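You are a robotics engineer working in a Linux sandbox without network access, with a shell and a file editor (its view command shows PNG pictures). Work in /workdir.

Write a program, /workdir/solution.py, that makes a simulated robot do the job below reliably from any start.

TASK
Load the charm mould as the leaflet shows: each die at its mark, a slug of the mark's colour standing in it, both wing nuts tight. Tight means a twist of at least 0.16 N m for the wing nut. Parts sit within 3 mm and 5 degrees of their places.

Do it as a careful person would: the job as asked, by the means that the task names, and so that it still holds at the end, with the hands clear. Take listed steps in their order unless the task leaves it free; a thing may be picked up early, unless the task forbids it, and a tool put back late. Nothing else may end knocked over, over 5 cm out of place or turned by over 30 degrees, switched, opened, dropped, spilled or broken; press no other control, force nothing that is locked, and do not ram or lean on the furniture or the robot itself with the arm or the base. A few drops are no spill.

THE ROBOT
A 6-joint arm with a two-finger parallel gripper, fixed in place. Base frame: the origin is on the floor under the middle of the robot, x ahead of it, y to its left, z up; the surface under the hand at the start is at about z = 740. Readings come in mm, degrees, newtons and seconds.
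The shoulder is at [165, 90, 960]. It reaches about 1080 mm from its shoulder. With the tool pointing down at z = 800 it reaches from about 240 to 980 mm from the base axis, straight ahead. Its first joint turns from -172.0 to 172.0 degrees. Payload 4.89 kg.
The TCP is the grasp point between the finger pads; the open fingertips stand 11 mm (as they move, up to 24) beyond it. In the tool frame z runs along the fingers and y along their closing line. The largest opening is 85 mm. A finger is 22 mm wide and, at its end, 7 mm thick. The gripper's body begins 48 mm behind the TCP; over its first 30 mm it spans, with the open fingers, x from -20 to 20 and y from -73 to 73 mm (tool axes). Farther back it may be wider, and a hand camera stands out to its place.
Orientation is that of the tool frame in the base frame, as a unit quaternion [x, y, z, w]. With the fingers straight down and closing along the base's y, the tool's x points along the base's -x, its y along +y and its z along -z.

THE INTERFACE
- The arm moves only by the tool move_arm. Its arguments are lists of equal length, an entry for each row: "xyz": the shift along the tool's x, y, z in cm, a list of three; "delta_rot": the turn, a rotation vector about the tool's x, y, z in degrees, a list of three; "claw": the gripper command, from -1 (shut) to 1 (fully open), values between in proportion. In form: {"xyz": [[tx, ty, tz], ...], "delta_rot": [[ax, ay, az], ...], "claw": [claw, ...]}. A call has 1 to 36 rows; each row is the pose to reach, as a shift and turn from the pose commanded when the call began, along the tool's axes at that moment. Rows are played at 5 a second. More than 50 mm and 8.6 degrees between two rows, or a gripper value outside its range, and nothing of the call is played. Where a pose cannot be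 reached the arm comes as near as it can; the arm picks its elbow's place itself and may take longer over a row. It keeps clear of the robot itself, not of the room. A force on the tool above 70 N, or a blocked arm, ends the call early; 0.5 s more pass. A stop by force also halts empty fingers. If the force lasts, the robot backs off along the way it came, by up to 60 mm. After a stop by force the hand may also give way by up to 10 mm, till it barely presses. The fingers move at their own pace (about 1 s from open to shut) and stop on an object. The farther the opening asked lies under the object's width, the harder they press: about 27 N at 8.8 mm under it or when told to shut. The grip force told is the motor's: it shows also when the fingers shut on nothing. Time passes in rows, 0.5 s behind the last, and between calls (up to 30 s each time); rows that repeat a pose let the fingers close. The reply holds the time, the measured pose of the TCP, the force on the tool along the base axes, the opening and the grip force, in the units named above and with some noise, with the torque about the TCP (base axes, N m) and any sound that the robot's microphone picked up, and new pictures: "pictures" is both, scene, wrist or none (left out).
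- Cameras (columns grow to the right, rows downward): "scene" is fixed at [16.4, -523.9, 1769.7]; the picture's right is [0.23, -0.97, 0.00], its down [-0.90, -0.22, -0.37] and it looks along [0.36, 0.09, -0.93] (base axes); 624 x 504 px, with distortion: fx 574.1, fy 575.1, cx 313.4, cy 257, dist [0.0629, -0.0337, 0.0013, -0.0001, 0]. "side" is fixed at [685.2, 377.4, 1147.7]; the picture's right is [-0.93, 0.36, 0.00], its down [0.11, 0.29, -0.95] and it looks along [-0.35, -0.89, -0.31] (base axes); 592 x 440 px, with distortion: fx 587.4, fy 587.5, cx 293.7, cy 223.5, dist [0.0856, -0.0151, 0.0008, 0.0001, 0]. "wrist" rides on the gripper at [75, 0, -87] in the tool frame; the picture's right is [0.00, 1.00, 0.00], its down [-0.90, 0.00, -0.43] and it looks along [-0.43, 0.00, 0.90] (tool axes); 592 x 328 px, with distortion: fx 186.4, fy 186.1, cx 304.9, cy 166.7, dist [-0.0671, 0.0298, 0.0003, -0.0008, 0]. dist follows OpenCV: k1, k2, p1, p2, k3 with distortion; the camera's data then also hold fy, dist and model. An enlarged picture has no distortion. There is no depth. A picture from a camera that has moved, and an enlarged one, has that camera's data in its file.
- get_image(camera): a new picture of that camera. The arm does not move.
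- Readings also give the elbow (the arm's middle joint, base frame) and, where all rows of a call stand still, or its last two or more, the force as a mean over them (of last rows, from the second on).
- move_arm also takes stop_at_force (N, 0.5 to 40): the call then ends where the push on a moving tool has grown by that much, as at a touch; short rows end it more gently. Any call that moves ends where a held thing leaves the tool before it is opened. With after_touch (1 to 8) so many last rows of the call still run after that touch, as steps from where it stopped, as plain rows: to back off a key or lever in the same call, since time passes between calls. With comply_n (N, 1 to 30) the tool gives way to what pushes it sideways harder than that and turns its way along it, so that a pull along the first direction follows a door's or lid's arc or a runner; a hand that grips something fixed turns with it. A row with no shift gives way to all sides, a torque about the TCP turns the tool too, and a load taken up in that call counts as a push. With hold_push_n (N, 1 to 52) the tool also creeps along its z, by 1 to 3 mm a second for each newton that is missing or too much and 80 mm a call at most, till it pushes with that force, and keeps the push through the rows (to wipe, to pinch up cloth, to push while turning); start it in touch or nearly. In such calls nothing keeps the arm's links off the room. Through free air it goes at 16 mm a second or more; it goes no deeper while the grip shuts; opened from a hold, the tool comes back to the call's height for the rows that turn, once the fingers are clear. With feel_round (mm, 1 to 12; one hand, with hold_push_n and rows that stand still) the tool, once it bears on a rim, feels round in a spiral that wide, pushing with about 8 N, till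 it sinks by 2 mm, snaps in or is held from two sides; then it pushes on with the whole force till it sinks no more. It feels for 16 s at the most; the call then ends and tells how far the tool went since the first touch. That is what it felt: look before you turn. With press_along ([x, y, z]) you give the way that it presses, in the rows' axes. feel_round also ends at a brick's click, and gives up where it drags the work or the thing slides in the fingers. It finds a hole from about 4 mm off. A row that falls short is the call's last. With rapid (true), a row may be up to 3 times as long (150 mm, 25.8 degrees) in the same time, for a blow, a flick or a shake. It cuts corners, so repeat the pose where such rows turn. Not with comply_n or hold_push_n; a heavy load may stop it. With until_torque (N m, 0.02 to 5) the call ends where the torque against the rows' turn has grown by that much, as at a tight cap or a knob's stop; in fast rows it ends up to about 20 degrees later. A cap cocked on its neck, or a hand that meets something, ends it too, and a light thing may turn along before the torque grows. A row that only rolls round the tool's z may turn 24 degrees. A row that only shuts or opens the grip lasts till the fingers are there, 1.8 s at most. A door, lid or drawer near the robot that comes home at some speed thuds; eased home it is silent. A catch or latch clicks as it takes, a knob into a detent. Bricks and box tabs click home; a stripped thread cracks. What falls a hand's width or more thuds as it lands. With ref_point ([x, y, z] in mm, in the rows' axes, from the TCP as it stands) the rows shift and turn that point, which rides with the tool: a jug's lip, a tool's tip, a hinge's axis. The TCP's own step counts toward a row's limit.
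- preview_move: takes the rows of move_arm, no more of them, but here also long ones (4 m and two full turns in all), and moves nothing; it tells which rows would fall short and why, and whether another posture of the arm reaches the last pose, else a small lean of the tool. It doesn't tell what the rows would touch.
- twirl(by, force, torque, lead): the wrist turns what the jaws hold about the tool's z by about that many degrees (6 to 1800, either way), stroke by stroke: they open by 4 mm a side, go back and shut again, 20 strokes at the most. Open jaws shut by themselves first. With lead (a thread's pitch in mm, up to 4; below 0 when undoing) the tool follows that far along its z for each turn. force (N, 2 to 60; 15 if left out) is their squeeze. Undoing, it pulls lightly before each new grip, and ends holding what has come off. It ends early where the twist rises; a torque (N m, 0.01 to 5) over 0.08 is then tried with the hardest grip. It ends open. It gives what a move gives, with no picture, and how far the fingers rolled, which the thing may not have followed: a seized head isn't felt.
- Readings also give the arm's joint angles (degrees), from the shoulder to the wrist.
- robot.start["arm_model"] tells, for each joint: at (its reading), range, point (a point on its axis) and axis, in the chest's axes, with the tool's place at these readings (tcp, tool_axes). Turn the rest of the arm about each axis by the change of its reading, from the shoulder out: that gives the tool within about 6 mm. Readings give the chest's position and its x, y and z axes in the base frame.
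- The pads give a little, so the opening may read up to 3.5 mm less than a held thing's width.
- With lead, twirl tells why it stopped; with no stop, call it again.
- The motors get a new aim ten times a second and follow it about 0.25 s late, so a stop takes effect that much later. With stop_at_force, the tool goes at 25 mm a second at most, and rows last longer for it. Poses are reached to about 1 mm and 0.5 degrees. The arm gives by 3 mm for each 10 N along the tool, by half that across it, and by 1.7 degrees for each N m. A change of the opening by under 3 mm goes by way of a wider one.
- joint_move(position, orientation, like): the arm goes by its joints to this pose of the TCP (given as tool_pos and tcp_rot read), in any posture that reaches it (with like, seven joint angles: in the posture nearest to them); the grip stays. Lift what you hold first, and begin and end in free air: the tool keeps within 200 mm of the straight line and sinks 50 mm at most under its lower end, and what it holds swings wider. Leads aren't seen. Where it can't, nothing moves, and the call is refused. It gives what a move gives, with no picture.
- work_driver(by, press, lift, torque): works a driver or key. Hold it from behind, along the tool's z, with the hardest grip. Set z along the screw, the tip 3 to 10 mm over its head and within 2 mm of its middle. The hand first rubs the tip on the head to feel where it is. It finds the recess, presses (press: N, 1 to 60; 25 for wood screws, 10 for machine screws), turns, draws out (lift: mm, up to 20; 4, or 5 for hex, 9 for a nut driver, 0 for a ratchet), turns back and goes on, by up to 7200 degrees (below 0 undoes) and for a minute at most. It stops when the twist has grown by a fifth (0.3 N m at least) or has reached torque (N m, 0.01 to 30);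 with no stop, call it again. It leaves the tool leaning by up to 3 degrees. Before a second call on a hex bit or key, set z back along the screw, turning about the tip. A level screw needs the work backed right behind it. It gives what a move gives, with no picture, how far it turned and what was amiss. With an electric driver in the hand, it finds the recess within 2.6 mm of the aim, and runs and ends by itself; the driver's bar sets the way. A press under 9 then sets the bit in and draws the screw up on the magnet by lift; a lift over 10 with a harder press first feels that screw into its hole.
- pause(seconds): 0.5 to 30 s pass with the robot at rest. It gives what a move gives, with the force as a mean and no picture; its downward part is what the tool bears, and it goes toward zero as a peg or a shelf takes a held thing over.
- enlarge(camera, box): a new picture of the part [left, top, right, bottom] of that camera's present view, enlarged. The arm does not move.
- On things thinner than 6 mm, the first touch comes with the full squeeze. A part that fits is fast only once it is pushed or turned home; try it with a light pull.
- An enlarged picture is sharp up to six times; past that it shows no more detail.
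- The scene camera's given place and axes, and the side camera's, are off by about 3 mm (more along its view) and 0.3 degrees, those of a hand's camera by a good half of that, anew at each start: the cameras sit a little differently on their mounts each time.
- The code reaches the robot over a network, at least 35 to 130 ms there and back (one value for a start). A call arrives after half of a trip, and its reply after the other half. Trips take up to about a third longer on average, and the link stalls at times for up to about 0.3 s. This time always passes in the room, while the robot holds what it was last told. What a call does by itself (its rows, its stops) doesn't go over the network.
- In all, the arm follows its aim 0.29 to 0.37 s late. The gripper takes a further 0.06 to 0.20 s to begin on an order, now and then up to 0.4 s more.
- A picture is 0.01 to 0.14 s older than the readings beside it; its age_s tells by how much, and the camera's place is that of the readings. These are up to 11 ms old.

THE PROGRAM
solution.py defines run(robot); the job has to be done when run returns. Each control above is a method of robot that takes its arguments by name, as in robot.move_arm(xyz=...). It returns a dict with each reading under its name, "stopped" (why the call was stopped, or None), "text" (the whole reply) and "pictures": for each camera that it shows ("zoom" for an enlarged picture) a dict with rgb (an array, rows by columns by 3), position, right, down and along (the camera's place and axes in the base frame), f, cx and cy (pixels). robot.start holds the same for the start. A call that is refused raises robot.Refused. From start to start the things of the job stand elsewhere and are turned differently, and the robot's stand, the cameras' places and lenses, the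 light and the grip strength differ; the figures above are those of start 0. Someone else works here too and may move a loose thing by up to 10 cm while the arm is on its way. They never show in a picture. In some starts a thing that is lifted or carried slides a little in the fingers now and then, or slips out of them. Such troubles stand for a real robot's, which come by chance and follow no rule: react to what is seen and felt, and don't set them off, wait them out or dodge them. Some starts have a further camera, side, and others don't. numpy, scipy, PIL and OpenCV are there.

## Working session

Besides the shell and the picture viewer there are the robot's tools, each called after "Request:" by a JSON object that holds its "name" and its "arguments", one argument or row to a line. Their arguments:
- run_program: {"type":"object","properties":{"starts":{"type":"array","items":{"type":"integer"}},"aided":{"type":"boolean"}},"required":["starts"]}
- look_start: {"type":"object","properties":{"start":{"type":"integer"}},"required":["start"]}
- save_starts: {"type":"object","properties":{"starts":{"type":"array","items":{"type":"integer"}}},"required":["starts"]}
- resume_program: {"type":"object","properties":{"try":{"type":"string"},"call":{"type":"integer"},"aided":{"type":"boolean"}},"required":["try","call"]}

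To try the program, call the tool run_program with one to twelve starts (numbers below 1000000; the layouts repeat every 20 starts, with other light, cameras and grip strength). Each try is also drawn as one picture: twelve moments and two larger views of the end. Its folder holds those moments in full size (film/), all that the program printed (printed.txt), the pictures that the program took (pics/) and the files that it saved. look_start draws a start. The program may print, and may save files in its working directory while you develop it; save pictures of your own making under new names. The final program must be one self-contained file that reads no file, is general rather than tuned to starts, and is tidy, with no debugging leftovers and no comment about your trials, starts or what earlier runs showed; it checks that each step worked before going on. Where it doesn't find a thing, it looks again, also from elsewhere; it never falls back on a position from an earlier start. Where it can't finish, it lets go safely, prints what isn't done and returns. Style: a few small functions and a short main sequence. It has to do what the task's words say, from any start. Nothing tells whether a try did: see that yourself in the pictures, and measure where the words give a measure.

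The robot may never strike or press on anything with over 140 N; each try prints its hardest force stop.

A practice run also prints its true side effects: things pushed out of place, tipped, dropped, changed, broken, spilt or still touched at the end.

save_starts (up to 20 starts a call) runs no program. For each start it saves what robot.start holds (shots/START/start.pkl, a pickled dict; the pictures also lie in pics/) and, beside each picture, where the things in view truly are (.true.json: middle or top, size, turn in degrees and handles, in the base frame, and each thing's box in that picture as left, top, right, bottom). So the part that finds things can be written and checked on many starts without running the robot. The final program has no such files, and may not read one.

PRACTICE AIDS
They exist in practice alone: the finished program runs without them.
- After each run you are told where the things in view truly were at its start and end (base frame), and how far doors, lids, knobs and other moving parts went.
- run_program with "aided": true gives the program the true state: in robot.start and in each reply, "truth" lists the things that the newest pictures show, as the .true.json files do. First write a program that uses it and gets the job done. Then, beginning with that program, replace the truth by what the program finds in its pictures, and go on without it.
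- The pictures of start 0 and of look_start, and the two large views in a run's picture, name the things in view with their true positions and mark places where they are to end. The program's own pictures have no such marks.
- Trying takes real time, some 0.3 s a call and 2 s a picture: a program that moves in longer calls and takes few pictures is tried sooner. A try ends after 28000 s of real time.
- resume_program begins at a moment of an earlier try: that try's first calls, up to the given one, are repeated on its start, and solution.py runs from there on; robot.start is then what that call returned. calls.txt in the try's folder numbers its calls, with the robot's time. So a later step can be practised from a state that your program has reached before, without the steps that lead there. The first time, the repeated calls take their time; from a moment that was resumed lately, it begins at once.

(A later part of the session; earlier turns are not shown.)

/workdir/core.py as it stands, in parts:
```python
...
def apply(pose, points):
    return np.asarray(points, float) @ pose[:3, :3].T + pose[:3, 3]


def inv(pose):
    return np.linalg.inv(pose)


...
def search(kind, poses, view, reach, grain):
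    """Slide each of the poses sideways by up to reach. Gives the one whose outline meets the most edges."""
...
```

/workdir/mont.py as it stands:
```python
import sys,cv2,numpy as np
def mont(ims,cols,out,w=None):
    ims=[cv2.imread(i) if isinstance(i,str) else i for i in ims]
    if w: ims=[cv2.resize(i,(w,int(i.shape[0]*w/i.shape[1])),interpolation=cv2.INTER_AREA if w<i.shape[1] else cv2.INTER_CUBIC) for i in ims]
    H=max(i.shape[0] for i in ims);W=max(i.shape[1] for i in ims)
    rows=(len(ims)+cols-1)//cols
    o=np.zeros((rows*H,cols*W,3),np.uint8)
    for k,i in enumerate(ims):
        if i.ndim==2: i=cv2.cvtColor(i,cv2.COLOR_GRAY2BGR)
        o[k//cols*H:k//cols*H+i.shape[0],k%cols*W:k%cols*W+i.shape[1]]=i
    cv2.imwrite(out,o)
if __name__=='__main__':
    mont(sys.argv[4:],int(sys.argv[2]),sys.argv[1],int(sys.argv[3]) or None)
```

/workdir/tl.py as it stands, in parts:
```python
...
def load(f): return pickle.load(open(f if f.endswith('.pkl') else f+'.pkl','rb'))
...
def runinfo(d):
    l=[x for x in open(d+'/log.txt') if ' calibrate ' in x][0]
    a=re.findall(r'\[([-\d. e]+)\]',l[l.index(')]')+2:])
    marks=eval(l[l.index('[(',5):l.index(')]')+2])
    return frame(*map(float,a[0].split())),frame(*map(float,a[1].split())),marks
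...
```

```bash
cd /workdir && cat > ev.py <<'EOF'
"events of a run between two call numbers"
import sys,re
d=sys.argv[1]; a,b=(int(x) for x in (sys.argv[2:4] or (0,99999))); L=open(d+'/log.txt').read().splitlines(); last=''
def sq(l):
    l=re.sub(r' +',' ',re.sub(r'cpu [\d.]+$','',l)).replace('move_arm','mv').replace('[ ','[').replace(' ]',']')
    l=re.sub(r'(\d)\.\d\d',lambda m:m[0],l); l=re.sub(r' est \S+','',l); return l.strip()
for i,l in enumerate(L):
    n=int(re.match(r' *\[(\d+)\]',l)[1])
    if not a<=n<=b: continue
    if l.startswith(' '):
        if 'left the tool' in l or 'above 70' in l or 'blocked' in l or 'exceed' in l: print('  !',sq(l)[:150])
        continue
    if 'look_closely' in l: last=l; continue
    s=sq(l)
    if ' find ' in l: print(s[:150],re.search(r'sc \[.*?\]',last)[0])
    elif 'PROBLEM it has been' in l: print('  MOVED',re.sub(r'.*?(None|weak|sure)',r'\1',sq(last))[:170])
    elif 'choose_grip' in l: print('  ',re.sub(r'.*choose_grip \S+','',s))
    elif 'PROBLEM' in l or 'EXP' in l or 'GIVE' in l or 'set_down' in l or ('is_seated' in l and 'True' in l and 'slug' not in l): print('  ',s[:130] if 'is_seated' not in l else ' '.join(s.split()[:5]))
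EOF
python3 ev.py runs/018_start82 0 330; python3 ev.py runs/018_start87 0 200
```

```text
[37] find flower die DIE truth flower die d=[0.57 -0.51 0.08] yaw 0.5 tilt 0 sc [1.06, 0.47, 0.33]
    w42 tips 5 fits False roll 21 stretch 646 lean 40 at [-299. -8. 0.]
   [52] set_down None
   [52] EXP flipped
[68] find flower die FALLEN_DIE truth flower die d=[0.11 -0.75 -0.15] yaw -0.4 tilt 90 sc [0.3, 0.61, 0.86]
    w42 tips 10 fits False roll 49 stretch 302 lean 40 at [32. -114. 0.]
  MOVED None FALLEN_DIE [439.35 14.69 740. 0. 0. 91.5] sc [0.05, 0.35, 0.56] truth flower die d=[0.22 0.32 -0.15] yaw 1.5 tilt 90
[88] find flower die FALLEN_DIE truth flower die d=[0.45 -0.31 -0.16] yaw -0.2 tilt 90 sc [0.3, 0.64, 0.84]
    w42 tips 10 fits False roll 49 stretch 303 lean 40 at [31. -114. 0.]
  MOVED None FALLEN_DIE [439.45 14.41 740. 0. 0. 89.94] sc [0.19, 0.39, 0.72] truth flower die d=[0.3 0.02 -0.16] yaw -0.1 tilt 90
[108] find flower die FALLEN_DIE truth flower die d=[-0.12 -0.57 -0.13] yaw -0.4 tilt 90 sc [0.3, 0.63, 0.87]
    w42 tips 20 fits False roll 72 stretch 263 lean 0 at [31. -114. 0.]
   [124] set_down None
[140] find flower die FALLEN_DIE truth flower die d=[-0.14 -0.85 -0.15] yaw -0.3 tilt 90 sc [0.3, 0.53, 0.86]
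    w42 tips 10 fits False roll 50 stretch 299 lean 40 at [26. -115. 0.]
  MOVED None FALLEN_DIE [438.5 20.22 740. 0. 0. 90.4] sc [0.2, 0.28, 0.69] truth flower die d=[0.35 -0.21 -0.15] yaw 0.4 tilt 90
[160] find flower die FALLEN_DIE truth flower die d=[0.03 -0.43 -0.15] yaw -0.1 tilt 90 sc [0.3, 0.54, 0.85]
    w42 tips 10 fits False roll 49 stretch 300 lean 40 at [25. -115. 0.]
  MOVED None FALLEN_DIE [438.35 20.76 740. 0. 0. 91.44] sc [0.2, 0.37, 0.56] truth flower die d=[0.2 0.36 -0.15] yaw 1.4 tilt 90
[180] find flower die FALLEN_DIE truth flower die d=[0.06 -0.68 -0.15] yaw -0.0 tilt 90 sc [0.3, 0.53, 0.85]
    w42 tips 20 fits False roll 72 stretch 263 lean 0 at [25. -115. 0.]
  ! [188] mv 13 {} t357.2 [494.7, 44.4, 989.3] j6 -12.0 F[-0.3, 0.0, -0.3] T[0.02, 0.01, 0.02] g0.3 stopped in row 13: the held thing left the tool; the c
   [189] set_down PROBLEM it slipped out of the fingers
[203] find flower die FALLEN_DIE truth flower die d=[-0.18 -0.6 -0.16] yaw -0.1 tilt 90 sc [0.29, 0.45, 0.82]
    w42 tips 10 fits False roll 7 stretch 488 lean 40 at [6. -73. 0.]
  MOVED None FALLEN_DIE [479.81 39.29 740. 0. 0. 156.56] sc [0.16, 0.4, 0.71] truth flower die d=[-0.35 -0.09 -0.17] yaw -0.4 tilt 90
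[223] find flower die FALLEN_DIE truth flower die d=[-0.29 -0.57 -0.15] yaw -0.1 tilt 90 sc [0.21, 0.11, 0.54]
    w42 tips 10 fits False roll 7 stretch 488 lean 40 at [6. -73. 0.]
  MOVED None FALLEN_DIE [479.44 39.63 740. 0. 0. 155.56] sc [0.19, 0.42, 0.57] truth flower die d=[-0.71 0.25 -0.15] yaw -1.4 tilt 90
[243] find flower die FALLEN_DIE truth flower die d=[-0.6 -0.71 -0.15] yaw -0.1 tilt 90 sc [0.21, 0.18, 0.54]
    w42 tips 20 fits False roll 10 stretch 307 lean 0 at [6. -73. 0.]
   [262] set_down None
[278] find flower die FALLEN_DIE truth flower die d=[0.48 0.34 -0.16] yaw -0.6 tilt 90 sc [0.3, 0.62, 0.87]
    w42 tips 20 fits False roll 72 stretch 264 lean 0 at [25. -114. 0.]
   [292] set_down None
[308] find flower die FALLEN_DIE truth flower die d=[0.51 0.01 -0.17] yaw -0.3 tilt 90 sc [0.3, 0.53, 0.86]
    w42 tips 20 fits False roll 73 stretch 263 lean 0 at [26. -114. 0.]
   [327] set_down None
[37] find flower die DIE truth flower die d=[0.15 -0.19 0.03] yaw 0.2 tilt 0 sc [0.93, 0.27, 0.46]
    w42 tips 5 fits False roll -134 stretch 428 lean 40 at [-195. 39. -1.]
   [55] set_down None
   [55] EXP flipped
[66] find flower die FALLEN_DIE truth flower die d=[-0.76 -1.19 -0.21] yaw -89.8 tilt 90 sc [0.42, 0.52, 0.91]
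    w42 tips 10 fits False roll 53 stretch 349 lean 40 at [32. -116. -1.]
   [82] set_down None
[90] find flower die FLIPPED_DIE truth flower die d=[0.23 0.17 -0.04] yaw -0.3 tilt 180 sc [0.29, 0.97, 0.5]
    w42 tips 5 fits False roll 53 stretch 349 lean 40 at [33. -115. -1.]
  MOVED None FLIPPED_DIE [488.1 11.72 740. 0. 0. 0.59] sc [0.05, 0.76, 0.37] truth flower die d=[0.48 0.03 -0.03] yaw 0.6 tilt 180
[102] find flower die FLIPPED_DIE truth flower die d=[0.28 0.09 -0.02] yaw 0.1 tilt 180 sc [0.29, 0.99, 0.52]
    w42 tips 5 fits False roll -12 stretch 510 lean 40 at [33. -115. -1.]
  MOVED None FLIPPED_DIE [487.9 12.24 740. 0. 0. 0.05] sc [0.13, 0.7, 0.5] truth flower die d=[0.28 0.6 -0.03] yaw 0.0 tilt 180
[114] find flower die FLIPPED_DIE truth flower die d=[0.25 0.19 -0.02] yaw -0.5 tilt 180 sc [0.3, 1.01, 0.51]
    w42 tips 5 fits False roll -83 stretch 348 lean 40 at [33. -115. -1.]
   [130] set_down None
[138] find flower die FALLEN_DIE truth flower die d=[-0.22 -1.12 -0.21] yaw 89.9 tilt 90 sc [0.29, 0.59, 0.95]
    w42 tips 10 fits False roll 55 stretch 339 lean 40 at [9. -115. -1.]
  MOVED None FALLEN_DIE [487.91 36.01 740. 0. 0. 89.87] sc [0.14, 0.33, 0.72] truth flower die d=[0.29 -0.58 -0.2] yaw 89.9 tilt 90
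[149] find flower die FALLEN_DIE truth flower die d=[-0.18 -0.84 -0.2] yaw 90.0 tilt 90 sc [0.3, 0.53, 0.94]
    w42 tips 10 fits False roll 55 stretch 340 lean 40 at [9. -115. -1.]
   [165] set_down None
[173] find flower die DIE truth flower die d=[0.26 -0.52 -0.05] yaw 0.2 tilt 0 sc [1.09, 0.43, 0.57]
    w42 tips 9 fits True roll -17 stretch 310 lean 0 at [32. -115. -1.]
   [199] is_seated flower die True
```

```bash
cd /workdir && ls runs/018_start82/k00[5-9]*close*.jpg runs/018_start87/k0[01]*close*.jpg | tr '\n' ' '; python3 mont.py v/a.png 3 500 runs/018_start82/k007[0-9]*close*.jpg runs/018_start82/k009[0-9]*close*.jpg runs/018_start82/k0068*close*.jpg runs/018_start87/k009[1-9]*close*.jpg runs/018_start87/k010[3-9]*close*.jpg runs/018_start87/k014[0-4]*close*.jpg
```

```text
runs/018_start82/k0060_close_flower_die.jpg runs/018_start82/k0063_close_flower_die.jpg runs/018_start82/k0066_close_flower_die.jpg runs/018_start82/k0072_close_flower_die.jpg runs/018_start82/k0080_close_flower_die.jpg runs/018_start82/k0083_close_flower_die.jpg runs/018_start82/k0086_close_flower_die.jpg runs/018_start82/k0092_close_flower_die.jpg runs/018_start87/k0037_close_flower_die.jpg runs/018_start87/k0041_close_flower_die.jpg runs/018_start87/k0063_close_flower_die.jpg runs/018_start87/k0066_close_flower_die.jpg runs/018_start87/k0070_close_flower_die.jpg runs/018_start87/k0090_close_flower_die.jpg runs/018_start87/k0094_close_flower_die.jpg runs/018_start87/k0102_close_flower_die.jpg runs/018_start87/k0106_close_flower_die.jpg runs/018_start87/k0114_close_flower_die.jpg runs/018_start87/k0117_close_flower_die.jpg runs/018_start87/k0138_close_flower_die.jpg runs/018_start87/k0141_close_flower_die.jpg runs/018_start87/k0149_close_flower_die.jpg runs/018_start87/k0152_close_flower_die.jpg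 runs/018_start87/k0173_close_flower_die.jpg runs/018_start87/k0177_close_flower_die.jpg [ WARN:0@0.027] global loadsave.cpp:275 findDecoder imread_('runs/018_start82/k0068*close*.jpg'): can't open/read file: check file path/integrity
Traceback (most recent call last):
  File "/workdir/mont.py", line 13, in <module>
    mont(sys.argv[4:],int(sys.argv[2]),sys.argv[1],int(sys.argv[3]) or None)
    ~~~~^^^^^^^^^^^^^^^^^^^^^^^^^^^^^^^^^^^^^^^^^^^^^^^^^^^^^^^^^^^^^^^^^^^^
  File "/workdir/mont.py", line 4, in mont
    if w: ims=[cv2.resize(i,(w,int(i.shape[0]*w/i.shape[1])),interpolation=cv2.INTER_AREA if w<i.shape[1] else cv2.INTER_CUBIC) for i in ims]
                                   ^^^^^^^
AttributeError: 'NoneType' object has no attribute 'shape'
```

View /workdir/v/a.png

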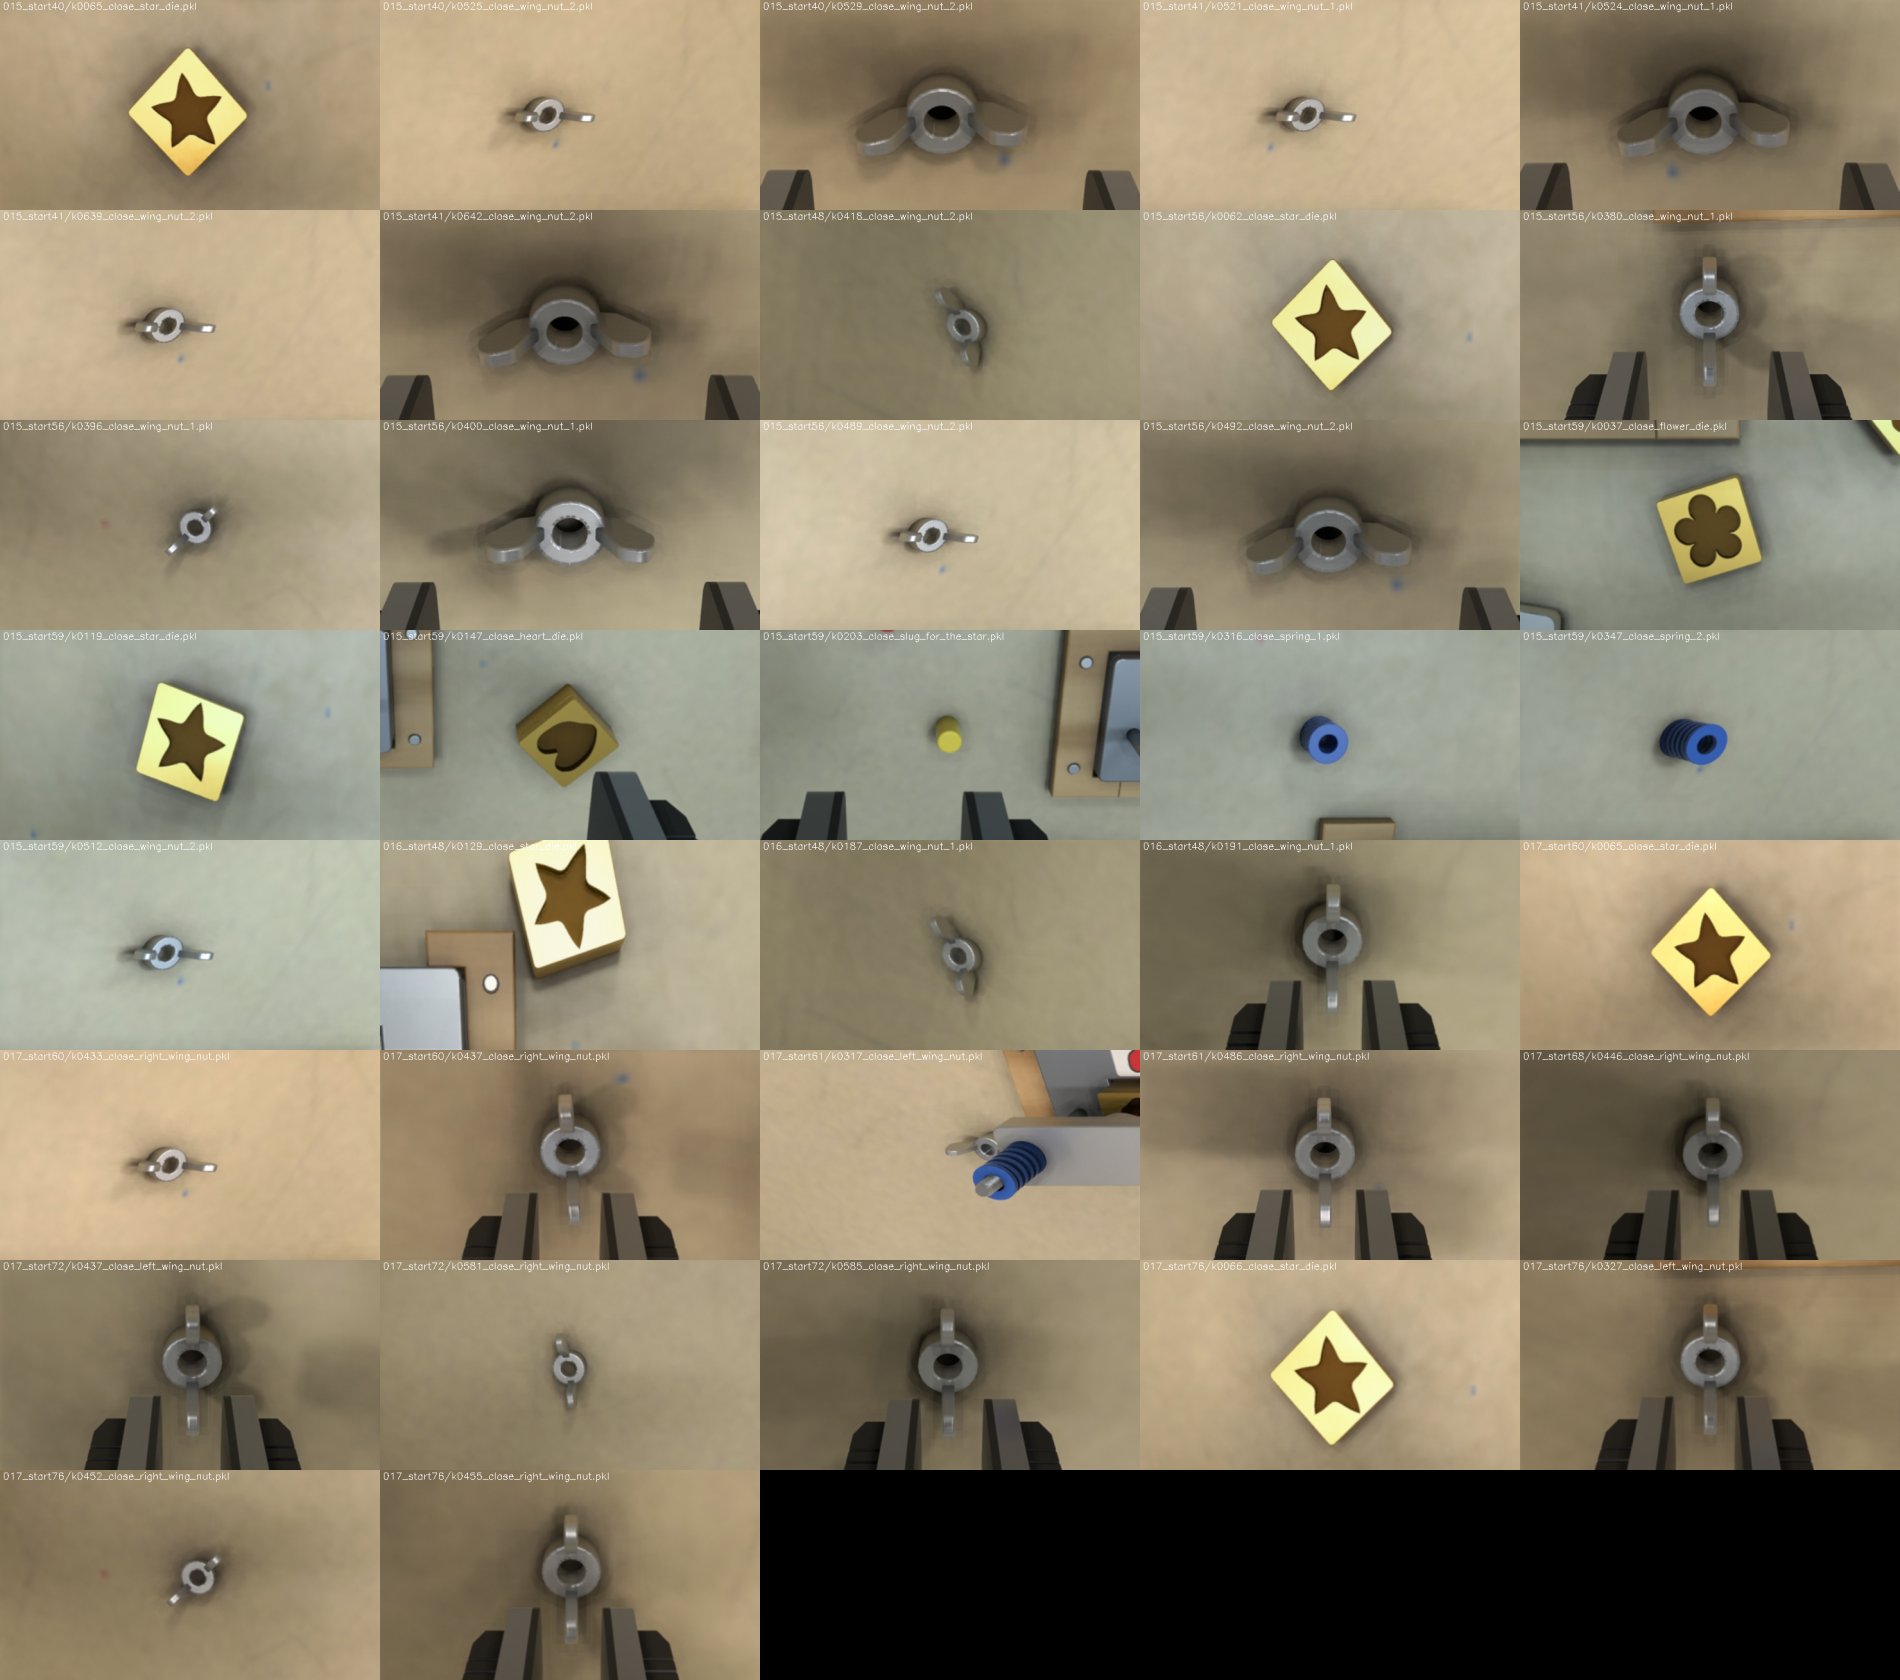

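```bash
cd /workdir && rm v/a.png; python3 mont.py v/a.png 3 420 runs/018_start82/k00{66,72,92}*close*.jpg runs/018_start87/k0{094,106,141}*close*.jpg; python3 ev.py runs/018_start82 330 2000 | cut -c1-150 | grep -v '^    w' | head -60
```

```text
   [332] GIVE UP the flower die could not be fitted [([24.0, -115.0, 21.0], 90)]
[339] find star die DIE truth star die d=[-0.38 0.15 -0.02] yaw 0.0 tilt 0 sc [1.04, 0.21, 0.46]
  ! [348] mv 4 {} t669.5 [390.3, 181.7, 926.1] j6 68.7 F[-0.1, -0.7, 0.0] T[-0.03, -0.02, 0.01] g0.0 stopped in row 4: the held thing left the tool; t
[355] find star die DIE truth star die d=[0.15 0.28 -0.02] yaw -0.4 tilt 0 sc [1.01, 0.43, 0.45]
   [385] is_seated star die True
[391] find heart die DIE truth heart die d=[-0.13 -0.62 -0.02] yaw 0.0 tilt 0 sc [1.16, 0.41, 0.5]
   [404] EXP dropped heart die True [([40.0, -24.0, 39.0], 25)]
[419] find heart die FALLEN_DIE truth flower die d=[-0.02 -0.55 -0.18] yaw 0.1 tilt 90 sc [0.42, 0.53, 0.86]
  MOVED None FALLEN_DIE [438.43 20.66 740. -0. -0. -90.72] sc [0.19, 0.44, 0.77] truth flower die d=[0.29 -0.72 -0.18] yaw -0.7 tilt 90
[439] find heart die FALLEN_DIE truth flower die d=[-0.28 -0.54 -0.17] yaw -0.2 tilt 90 sc [0.2, 0.5, 0.48]
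  MOVED None FALLEN_DIE [438.08 21.23 740. 0. 0. 90.05] sc [0.16, 0.35, 0.7] truth flower die d=[-0.06 -0.16 -0.18] yaw 0.1 tilt 90
[459] find heart die FALLEN_DIE truth flower die d=[-0.12 -0.12 -0.17] yaw -0.0 tilt 90 sc [0.39, 0.64, 0.84]
  MOVED None FALLEN_DIE [437.93 21.95 740. 0. 0. 91.28] sc [0.14, 0.38, 0.54] truth flower die d=[-0.19 0.56 -0.17] yaw 1.3 tilt 90
[481] find heart die FALLEN_DIE truth flower die d=[0.16 -0.09 -0.17] yaw 0.0 tilt 90 sc [0.2, 0.5, 0.39]
   [496] set_down None
[514] find heart die FALLEN_DIE truth flower die d=[-0.33 -0.45 -0.17] yaw -0.7 tilt 90 sc [0.2, 0.56, 0.49]
   [530] set_down None
[548] find heart die FALLEN_DIE truth flower die d=[-0.34 0.18 -0.17] yaw 0.0 tilt 90 sc [0.19, 0.54, 0.5]
   [566] set_down None
[583] find heart die FALLEN_DIE truth flower die d=[0.05 -0.59 -0.17] yaw -1.0 tilt 90 sc [0.2, 0.55, 0.45]
   [598] set_down None
[615] find heart die FALLEN_DIE truth flower die d=[-0.09 -0.06 -0.17] yaw 0.2 tilt 90 sc [0.19, 0.47, 0.44]
   [633] set_down None
[651] find heart die FALLEN_DIE truth flower die d=[-0.19 0.04 -0.17] yaw -0.5 tilt 90 sc [0.2, 0.51, 0.52]
   [670] set_down None
[687] find heart die FALLEN_DIE truth flower die d=[-0.01 -0.68 -0.17] yaw -1.0 tilt 90 sc [0.41, 0.53, 0.87]
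   [702] set_down None
[720] find heart die FALLEN_DIE truth flower die d=[-0.44 -0.78 -0.17] yaw -0.2 tilt 90 sc [0.19, 0.56, 0.42]
   [736] set_down None
   [741] GIVE UP the heart die could not be fitted [([40.0, -24.0, 39.0], 25)]
[744] find slug for the star SLUG truth plastic slug d=[-0.12 0.98 -0.01] yaw 0.0 tilt 0 sc [0.96, 0.56]
   [756] EXP dropped slug for the star False [([-134.0, -163.0, 11.0], 180)]
[767] find slug for the star SLUG truth plastic slug d=[0.02 -0.36 -0.01] yaw 0.0 tilt 180 sc [1.15, 0.32]
[798] find press bar BAR truth press bar d=[0.23 -0.13 -0.01] yaw -0.1 tilt 0 sc [0.92]
   [827] is_seated press bar True
[830] find left spring SPRING truth die spring d=[0.06 -0.13 0.49] yaw 0.0 tilt 0 sc [0.93, 0.61]
   [842] EXP dropped left spring True [([52.0, -0.0, 82.0], 1)]
[848] find left spring SPRING truth die spring d=[0.94 1. 0.5] yaw 0.0 tilt 1 sc [0.94, 0.5]
  ! [856] mv 2 {} t1705.2 [551.5, -6.3, 892.5] j6 -17.2 F[-0.6, 0.0, 1.0] T[0.01, -0.11, -0.01] g0.2 stopped in row 2: the held thing left the tool; t
   [857] set_down PROBLEM it slipped out of the fingers
[879] find left spring SPRING truth die spring d=[-0.12 -0.06 0.5] yaw 0.0 tilt 0 sc [1.08, 0.49]
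   [902] is_seated left spring True
[905] find right spring SPRING truth die spring d=[-0.69 -0.26 -1.5] yaw 0.0 tilt 2 sc [0.93, 0.46]
  ! [915] mv 16 {} t1793.7 [390.0, -12.0, 924.9] j6 -96.9 F[0.0, -1.1, 0.1] T[-0.01, -0.04, 0.01] g0.1 stopped in row 16: the held thing left the tool
[931] find right spring SPRING truth die spring d=[0.22 -0.87 0.5] yaw 0.0 tilt 180 sc [1.07, 0.39]
   [958] is_seated right spring True
[964] find left wing nut NUT truth wing nut d=[-0.29 0.12 -0.3] yaw 0.6 tilt 0 sc [0.96, 0.31]
   [977] EXP dropped left wing nut False []
[982] find left wing nut NUT truth wing nut d=[-0.24 0.49 -0.3] yaw 0.3 tilt 0 sc [0.79, 0.25]
[1025] find right wing nut NUT truth wing nut d=[0.01 -0.29 -0.3] yaw 0.9 tilt 0 sc [0.61, 0.34]
   [1039] EXP dropped right wing nut False [([-100.0, 7.0, 113.0], 0)]
[1047] find right wing nut NUT truth wing nut d=[-0.42 -0.57 -0.3] yaw 0.5 tilt 0 sc [0.78, 0.22]
```

View /workdir/v/a.png

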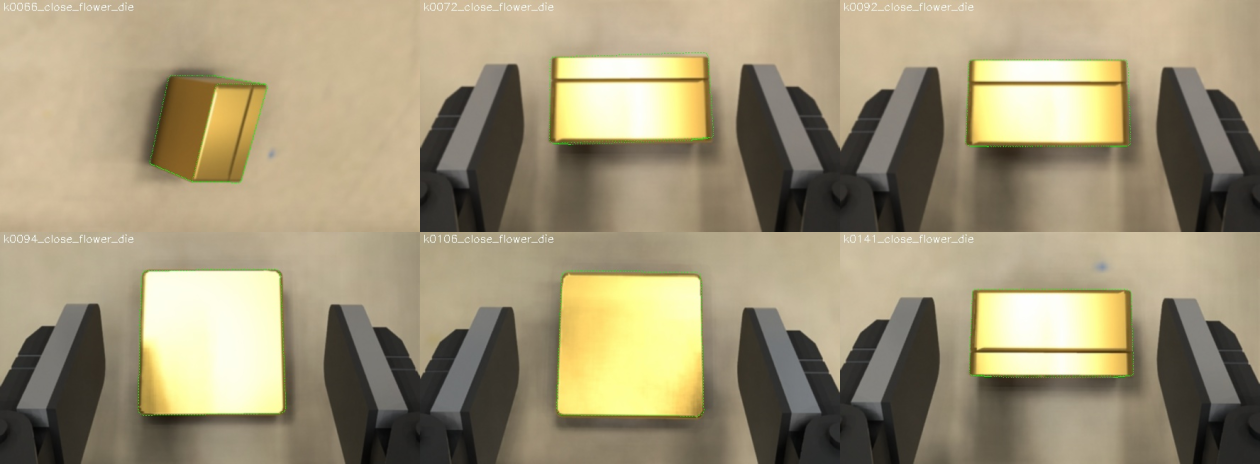

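```bash
cd /workdir && grep -h 'EXP dropped' runs/018_start8[367]/log.txt | cut -c1-120 | sed 's/EXP dropped//' | tr '\n' ';' ; echo; python3 ev.py runs/018_start83 0 2000 | cut -c1-150 | awk '/slug for the heart/{p=1} p' | head -70 | grep -v 'is_seated'
```

```text
[309]  star die False [([12.0, -181.0, 11.0], 180)];[414]  heart die False [([-418.0, -234.0, 11.0], 180)];[532]  slug for the flower False [([48.0, -165.0, 7.0], 90)];[625]  slug for the star False [([-56.0, 7.0, 41.0], 180), ([40.0, -87.0, 7.0], 90)];[715]  slug for the heart True [([-56.0, 7.0, 41.0], 180), ([1.0, 7.0, 41.0], 0), ([-63.0, -10.0, 47.0], 0)];[946]  left spring False [([-181.0, -120.0, 9.0], 90)];[1013]  right spring True [([-98.0, 6.0, 82.0], 0), ([19.0, -28.0, 29.0], 90)];[1071]  left wing nut False [([108.0, -67.0, 8.0], 90)];[271]  star die False [([397.0, -186.0, 11.0], 180)];[393]  heart die False [([283.0, -122.0, 21.0], 90)];[562]  slug for the heart False [([0.0, 8.0, 41.0], 0), ([-101.0, -167.0, 7.0], 90)];[669]  left spring False [([-75.0, -107.0, 9.0], 90)];[724]  right spring False [([-101.0, 9.0, 78.0], 2)];[784]  left wing nut False [([-81.0, -120.0, 8.0], 90)];[987]  right wing nut False [([-100.0, 8.0, 113.0], 0)];[226]  star die False [([-22.0, -109.0, 10.0], 180)];[320]  heart die True [([7.0, 7.0, 46.0], 0)];[395]  slug for the flower False [([152.0, -108.0, 6.0], 90)];[472]  slug for the star False [([-57.0, 7.0, 40.0], 180), ([-37.0, -124.0, 6.0], 90)];[552]  slug for the heart False [([-56.0, 8.0, 40.0], 180), ([-0.0, 8.0, 40.0], 180), ([290.0, -53.0, 6.0], 9;[671]  left spring False [([132.0, -145.0, 8.0], 90)];[719]  right spring False [([141.0, -173.0, 8.0], 90), ([-100.0, 9.0, 81.0], 0)];[811]  left wing nut False [];[868]  right wing nut False [([-100.0, 7.0, 112.0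], 0)];
[702] find slug for the heart SLUG truth plastic slug d=[-0.23 1.14 0.06] yaw 0.0 tilt 0 sc [1.04, 0.49]
    w14 tips 9 fits True roll -12 stretch 307 lean 0 at [108. -75. -0.]
   [715] EXP dropped slug for the heart True [([-56.0, 7.0, 41.0], 180), ([1.0, 7.0, 41.0], 0), ([-63.0, -10.0, 47.0], 0)]
[733] find slug for the heart SLUG truth plastic slug d=[0.16 0.37 0.06] yaw 0.0 tilt 0 sc [0.95, 0.35]
    w14 tips 9 fits True roll 27 stretch 389 lean 0 at [-64. -10. 36.]
   [740] take PROBLEM the hand met something on its way down
[750] find slug for the heart SLUG truth plastic slug d=[0.12 0.46 0.06] yaw 0.0 tilt 0 sc [0.92, 0.38]
    w14 tips 9 fits True roll -153 stretch 389 lean 0 at [-64. -9. 36.]
   [756] take PROBLEM the hand met something on its way down
[766] find slug for the heart SLUG truth plastic slug d=[0.22 0.35 0.07] yaw 0.0 tilt 0 sc [0.93, 0.4]
    w14 tips 15 fits True roll 27 stretch 391 lean 0 at [-63. -10. 36.]
   [771] take PROBLEM the hand met something on its way down
[781] find slug for the heart SLUG truth plastic slug d=[0.47 0.2 0.06] yaw 0.0 tilt 0 sc [0.91, 0.4]
    w14 tips 15 fits True roll -153 stretch 391 lean 0 at [-63. -9. 36.]
   [788] take PROBLEM the hand met something on its way down
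[798] find slug for the heart SLUG truth plastic slug d=[0.56 0.2 0.06] yaw 0.0 tilt 0 sc [0.95, 0.42]
    w14 tips 9 fits True roll 27 stretch 390 lean 0 at [-63. -9. 36.]
   [804] take PROBLEM the hand met something on its way down
[814] find slug for the heart SLUG truth plastic slug d=[0.21 0.34 0.07] yaw 0.0 tilt 0 sc [0.91, 0.38]
    w14 tips 9 fits True roll 31 stretch 337 lean -15 at [-64. -9. 36.]
   [820] take PROBLEM the hand met something on its way down
[830] find slug for the heart SLUG truth plastic slug d=[0.46 0.2 0.07] yaw 0.0 tilt 0 sc [0.94, 0.37]
    w14 tips 9 fits True roll 16 stretch 279 lean -28 at [-63. -10. 36.]
   [847] set_down None
[860] find slug for the heart SLUG truth plastic slug d=[-0.27 1.38 0.06] yaw 0.0 tilt 0 sc [1.07, 0.49]
    w14 tips 9 fits True roll -4 stretch 259 lean 0 at [35. -117. -0.]
[903] find press bar BAR truth press bar d=[0.39 1.53 0.06] yaw 0.4 tilt 0 sc [0.93]
    w36 tips 4 fits True roll 82 stretch 537 lean 0 at [-1. 153. -0.]
[931] find left spring SPRING truth die spring d=[0.3 1.14 0.56] yaw 0.0 tilt 0 sc [1.18, 0.42]
    w20 tips 7 fits True roll 18 stretch 497 lean 0 at [-116. 92. -0.]
   [946] EXP dropped left spring False [([-181.0, -120.0, 9.0], 90)]
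[960] find left spring SPRING truth die spring d=[-0.63 1.13 0.56] yaw 0.0 tilt 0 sc [1.1, 0.44]
    w20 tips 7 fits True roll -7 stretch 549 lean 0 at [166. 155. -0.]
[999] find right spring FALLEN_SPRING truth die spring d=[0.49 1.2 1.01] yaw -89.5 tilt 90 sc [0.48, 0.5]
    w20 tips 2 fits False roll 39 stretch 419 lean 40 at [-183. -119. -0.]
   [1013] EXP dropped right spring True [([-98.0, 6.0, 82.0], 0), ([19.0, -28.0, 29.0], 90)]
  ! [1055] mv 20 {} t1852.0 [656.0, -477.3, 1033.7] j6 -47.6 F[0.0, 0.3, -0.2] T[-0.01, 0.03, 0.02] g35.8 stopped in row 20: the arm was blocked (fore
[1055] find PROBLEM the arm was stopped on its way sc [0.5, 0.57]
   [1055] GIVE UP the arm was stopped on its way [([-98.0, 6.0, 82.0], 0), ([19.0, -28.0, 29.0], 90)]
[1058] find left wing nut NUT truth wing nut d=[0.11 0.7 -0.25] yaw 0.3 tilt 0 sc [0.96, 0.32]
    w4 tips 10.7 fits True roll 15 stretch 524 lean 0 at [222. 117. -0.]
   [1071] EXP dropped left wing nut False [([108.0, -67.0, 8.0], 90)]
[1076] find left wing nut NUT truth wing nut d=[0.7 1.15 -0.25] yaw 0.1 tilt 0 sc [0.82, 0.24]
    w4 tips 10.7 fits True roll -67 stretch 586 lean 0 at [335. 141. -0.]
[1141] find right wing nut FALLEN_NUT truth wing nut d=[0.92 -0.57 0.35] yaw 92.1 tilt 90 sc [0.37, 0.51]
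    w39 tips 2 fits False roll -15 stretch 509 lean 40 at [108. -65. -0.]
   [1151] take PROBLEM the hand met something on its way down
[1173] find right wing nut NUT truth wing nut d=[-12.86 4.82 19.16] yaw 0.2 tilt 0 sc [0.7, 0.23]
    w4 tips 10.7 fits True roll 7 stretch 432 lean 0 at [-104. -5. 122.]
  MOVED None NUT [550.52 147.42 862.4 0. 0. -4.78] sc [0.57, 0.39] truth wing nut d=[-10.81 1.93 19.15] yaw 0.2 tilt 0
[1210] find right wing nut FALLEN_NUT truth wing nut d=[1.04 -0.63 0.35] yaw 92.1 tilt 90 sc [0.35, 0.36]
    w39 tips 2 fits False roll -21 stretch 315 lean 0 at [107. -66. -0.]
  MOVED None FALLEN_NUT [488.5 -60.68 740. 0. 0. 177.48] sc [0.51, 0.65] truth wing nut d=[1.17 -0.17 0.35] yaw 94.5 tilt 90
[1253] find right wing nut FALLEN_NUT truth wing nut d=[1.11 -0.55 0.35] yaw 91.9 tilt 90 sc [0.42, 0.54]
    w39 tips 2 fits False roll 159 stretch 315 lean 0 at [107. -66. -0.]
  MOVED None FALLEN_NUT [488.19 -61.22 740. 0. 0. 165.24] sc [0.49, 0.62] truth wing nut d=[0.86 -0.7 0.35] yaw 82.2 tilt 90
[1296] find right wing nut FALLEN_NUT truth wing nut d=[0.94 -0.59 0.35] yaw 92.4 tilt 90 sc [0.38, 0.5]
    w39 tips 2 fits False roll -22 stretch 315 lean 0 at [107. -66. -0.]
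  MOVED None FALLEN_NUT [488.32 -60.53 740. 0. 0. 177.36] sc [0.51, 0.65] truth wing nut d=[1. -0.01 0.35] yaw 94.4 tilt 90
[1340] find right wing nut FALLEN_NUT truth wing nut d=[0.84 -0.53 0.34] yaw 92.2 tilt 90 sc [0.36, 0.31]
    w39 tips 2 fits False roll 159 stretch 315 lean 0 at [107. -67. -0.]
  MOVED None FALLEN_NUT [488.22 -61.21 740. 0. 0. 165.49] sc [0.51, 0.64] truth wing nut d=[0.9 -0.68 0.34] yaw 82.5 tilt 90
[1384] find right wing nut FALLEN_NUT truth wing nut d=[1.02 -0.5 0.34] yaw 92.3 tilt 90 sc [0.42, 0.54]
    w39 tips 2 fits False roll -30 stretch 189 lean -28 at [107. -66. -0.]
  MOVED None FALLEN_NUT [487.13 -60.25 740. 0. 0. 176.99] sc [0.42, 0.51] truth wing nut d=[-0.19 0.27 0.34] yaw 94.0 tilt 90
  ! [1444] mv 20 {} t2670.4 [664.1, -477.0, 1028.9] j6 -48.0 F[0.0, -0.1, 0.2] T[0.02, -0.02, 0.01] g49.3 stopped in row 20: the arm was blocked (fore
[1444] find PROBLEM the arm was stopped on its way sc [0.4, 0.53]
   [1444] GIVE UP the arm was stopped on its way [([107.0, -68.0, 8.0], 90), ([-99.0, 7.0, 113.0], 0)]
```

```bash
cd /workdir && grep -n -i 'blocked\|70 N\|above' runs/018_start83/calls.txt | cut -c1-330 | head; grep -E '^ +\[(105[2-5]|114[6-9]|115[01]|73[6-9]|740)\]' runs/018_start83/log.txt | sed 's/move_arm/mv/; s/  */ /g; s/T\[[^]]*\]//' | cut -c1-210; grep 'stopped' runs/018_start83/log.txt | sed 's/.*stopped in row [0-9]*: //' | cut -c1-70 | sort | uniq -c; python3 mont.py v/a.png 3 420 runs/018_start83/k11{3,4}*close*.jpg runs/018_start83/k121*close*.jpg runs/018_start83/k125*close*.jpg runs/018_start83/k073*close*.jpg
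```

```text
 [736] mv 1 {} t1359.0 [544.4, 110.1, 845.7] j6 27.3 F[0.3, -0.4, 0.4]  g24.7 
 [738] mv 1 {} t1360.3 [545.8, 108.6, 826.7] j6 26.9 F[0.0, 1.2, 0.4]  g24.7 
 [739] mv 1 {} t1361.2 [543.9, 108.1, 826.9] j6 26.5 F[-0.2, -0.4, 0.1]  g24.7 
 [740] mv 2 {'stop_at_force': 8} t1362.5 [543.2, 108.6, 823.6] j6 26.9 F[0.4, -0.2, 1.1]  g24.7 stopped in row 2: the force on the tool changed by as much as was asked; the commanded pose now lies on the ro
 [1053] mv 15 {} t1846.2 [427.4, 256.8, 1024.8] j6 77.4 F[0.0, 0.2, 0.2]  g35.8 
 [1055] mv 20 {} t1852.0 [656.0, -477.3, 1033.7] j6 -47.6 F[0.0, 0.3, -0.2]  g35.8 stopped in row 20: the arm was blocked (forearm on something outside); the commanded pose is now the measured 
 [1146] mv 1 {} t2033.2 [499.7, -61.4, 794.8] j6 -13.3 F[-1.3, -0.7, 0.2]  g49.1 stopped in row 1: the force on the tool passed its limit at 70 N (the readings are from after the stop); the c
 [1147] mv 1 {} t2034.2 [496.5, -61.8, 794.8] j6 -12.2 F[-20.5, 0.8, 35.1]  g49.1 
 [1148] mv 1 {} t2035.3 [498.4, -62.3, 793.0] j6 -13.5 F[-4.1, 0.5, 0.7]  g49.1 stopped in row 1: the force on the tool passed its limit at 79 N (the readings are from after the stop); the c
 [1149] mv 1 {} t2036.2 [495.0, -61.8, 795.0] j6 -11.8 F[-16.0, -1.4, 33.4]  g49.1 
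 [1150] mv 1 {} t2037.5 [497.0, -61.8, 792.6] j6 -13.0 F[0.8, -0.2, -0.4]  g49.1 stopped in row 1: the force on the tool passed its limit at 80 N (the readings are from after the stop); the c
 [1151] mv 2 {'stop_at_force': 8} t2038.6 [496.8, -61.8, 790.1] j6 -13.3 F[0.3, 0.6, -0.2]  g49.1 stopped in row 1: the force on the tool changed by as much as was asked; the commanded pose now lies on the ro
      1 [1055] GIVE UP the arm was stopped on its way [([-98.0, 6.0, 82.0], 0)
      1 [1055] find PROBLEM the arm was stopped on its way
      1 [1444] GIVE UP the arm was stopped on its way [([107.0, -68.0, 8.0], 9
      1 [1444] find PROBLEM the arm was stopped on its way
      2 the arm was blocked (forearm on something outside); the commanded pose
     21 the force on the tool changed by as much as was asked; the commanded p
      3 the force on the tool passed its limit at 70 N (the readings are from 
      1 the force on the tool passed its limit at 79 N (the readings are from 
      1 the force on the tool passed its limit at 80 N (the readings are from 
```

View /workdir/v/a.png

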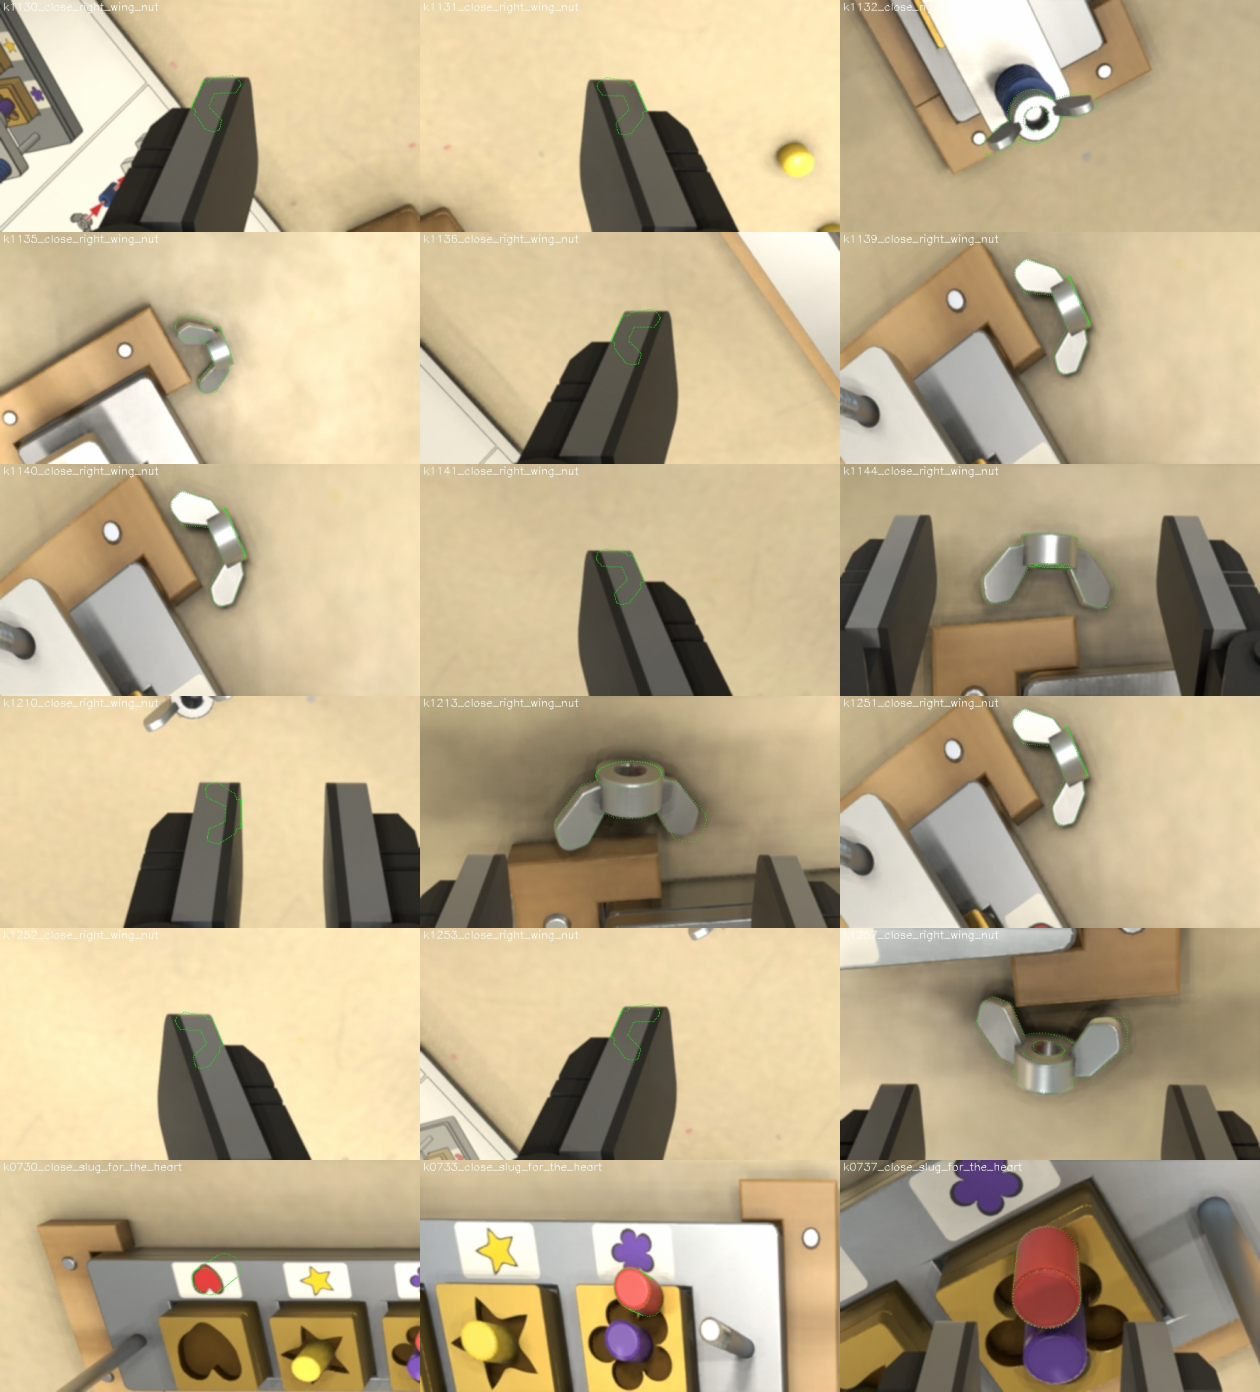

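```bash
cd /workdir && for d in runs/018_start8* runs/017_start* ; do python3 - $d <<'EOF'
import sys,json,os
from tl import *
d=sys.argv[1]; m=runinfo(d)[0]
print(d[-7:],[(c,apply(inv(m),json.load(open(f'{d}/pics/000_{c}.json'))['position']).round().tolist()) for c in('scene','side') if os.path.exists(f'{d}/pics/000_{c}.json')])
EOF
done; grep -n '^1055\|^ *1055' runs/018_start83/calls.txt | cut -c1-300; ls runs/018_start83/film | head -20 | tr '\n' ' '; python3 mont.py v/a.png 2 0 runs/018_start83/pics/000_scene.png $(ls runs/018_start83/film/* | tail -3)
```

```text
start82 [('scene', [343.0, -215.0, 995.0]), ('side', [-740.0, -470.0, 377.0])]
start83 [('scene', [-509.0, -446.0, 756.0]), ('side', [-1004.0, -663.0, 417.0])]
start86 [('scene', [275.0, -348.0, 994.0]), ('side', [-608.0, -528.0, 499.0])]
start87 [('scene', [-453.0, -260.0, 892.0]), ('side', [-775.0, -364.0, 351.0])]
start60 [('scene', [176.0, -302.0, 1057.0]), ('side', [-620.0, -705.0, 414.0])]
start61 [('scene', [85.0, -184.0, 1055.0]), ('side', [-622.0, -632.0, 366.0])]
start65 [('scene', [-83.0, -216.0, 1028.0]), ('side', [-722.0, -486.0, 328.0])]
start68 [('scene', [175.0, -220.0, 1038.0]), ('side', [-702.0, -184.0, 503.0])]
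start72 [('scene', [-624.0, -434.0, 612.0]), ('side', [-1448.0, -617.0, 505.0])]
start74 [('scene', [375.0, -255.0, 1021.0]), ('side', [-792.0, -296.0, 547.0])]
start76 [('scene', [105.0, -283.0, 1031.0]), ('side', [-601.0, -690.0, 328.0])]
start79 [('scene', [-17.0, -214.0, 1036.0]), ('side', [-718.0, -447.0, 447.0])]
1055:1055 1852.0 s move_arm
00_0s.png 01_48s.png 02_126s.png 03_213s.png 04_433s.png 05_670s.png 06_929s.png 07_1143s.png 08_1564s.png 09_1922s.png 10_2492s.png 11_2670s.png 
```

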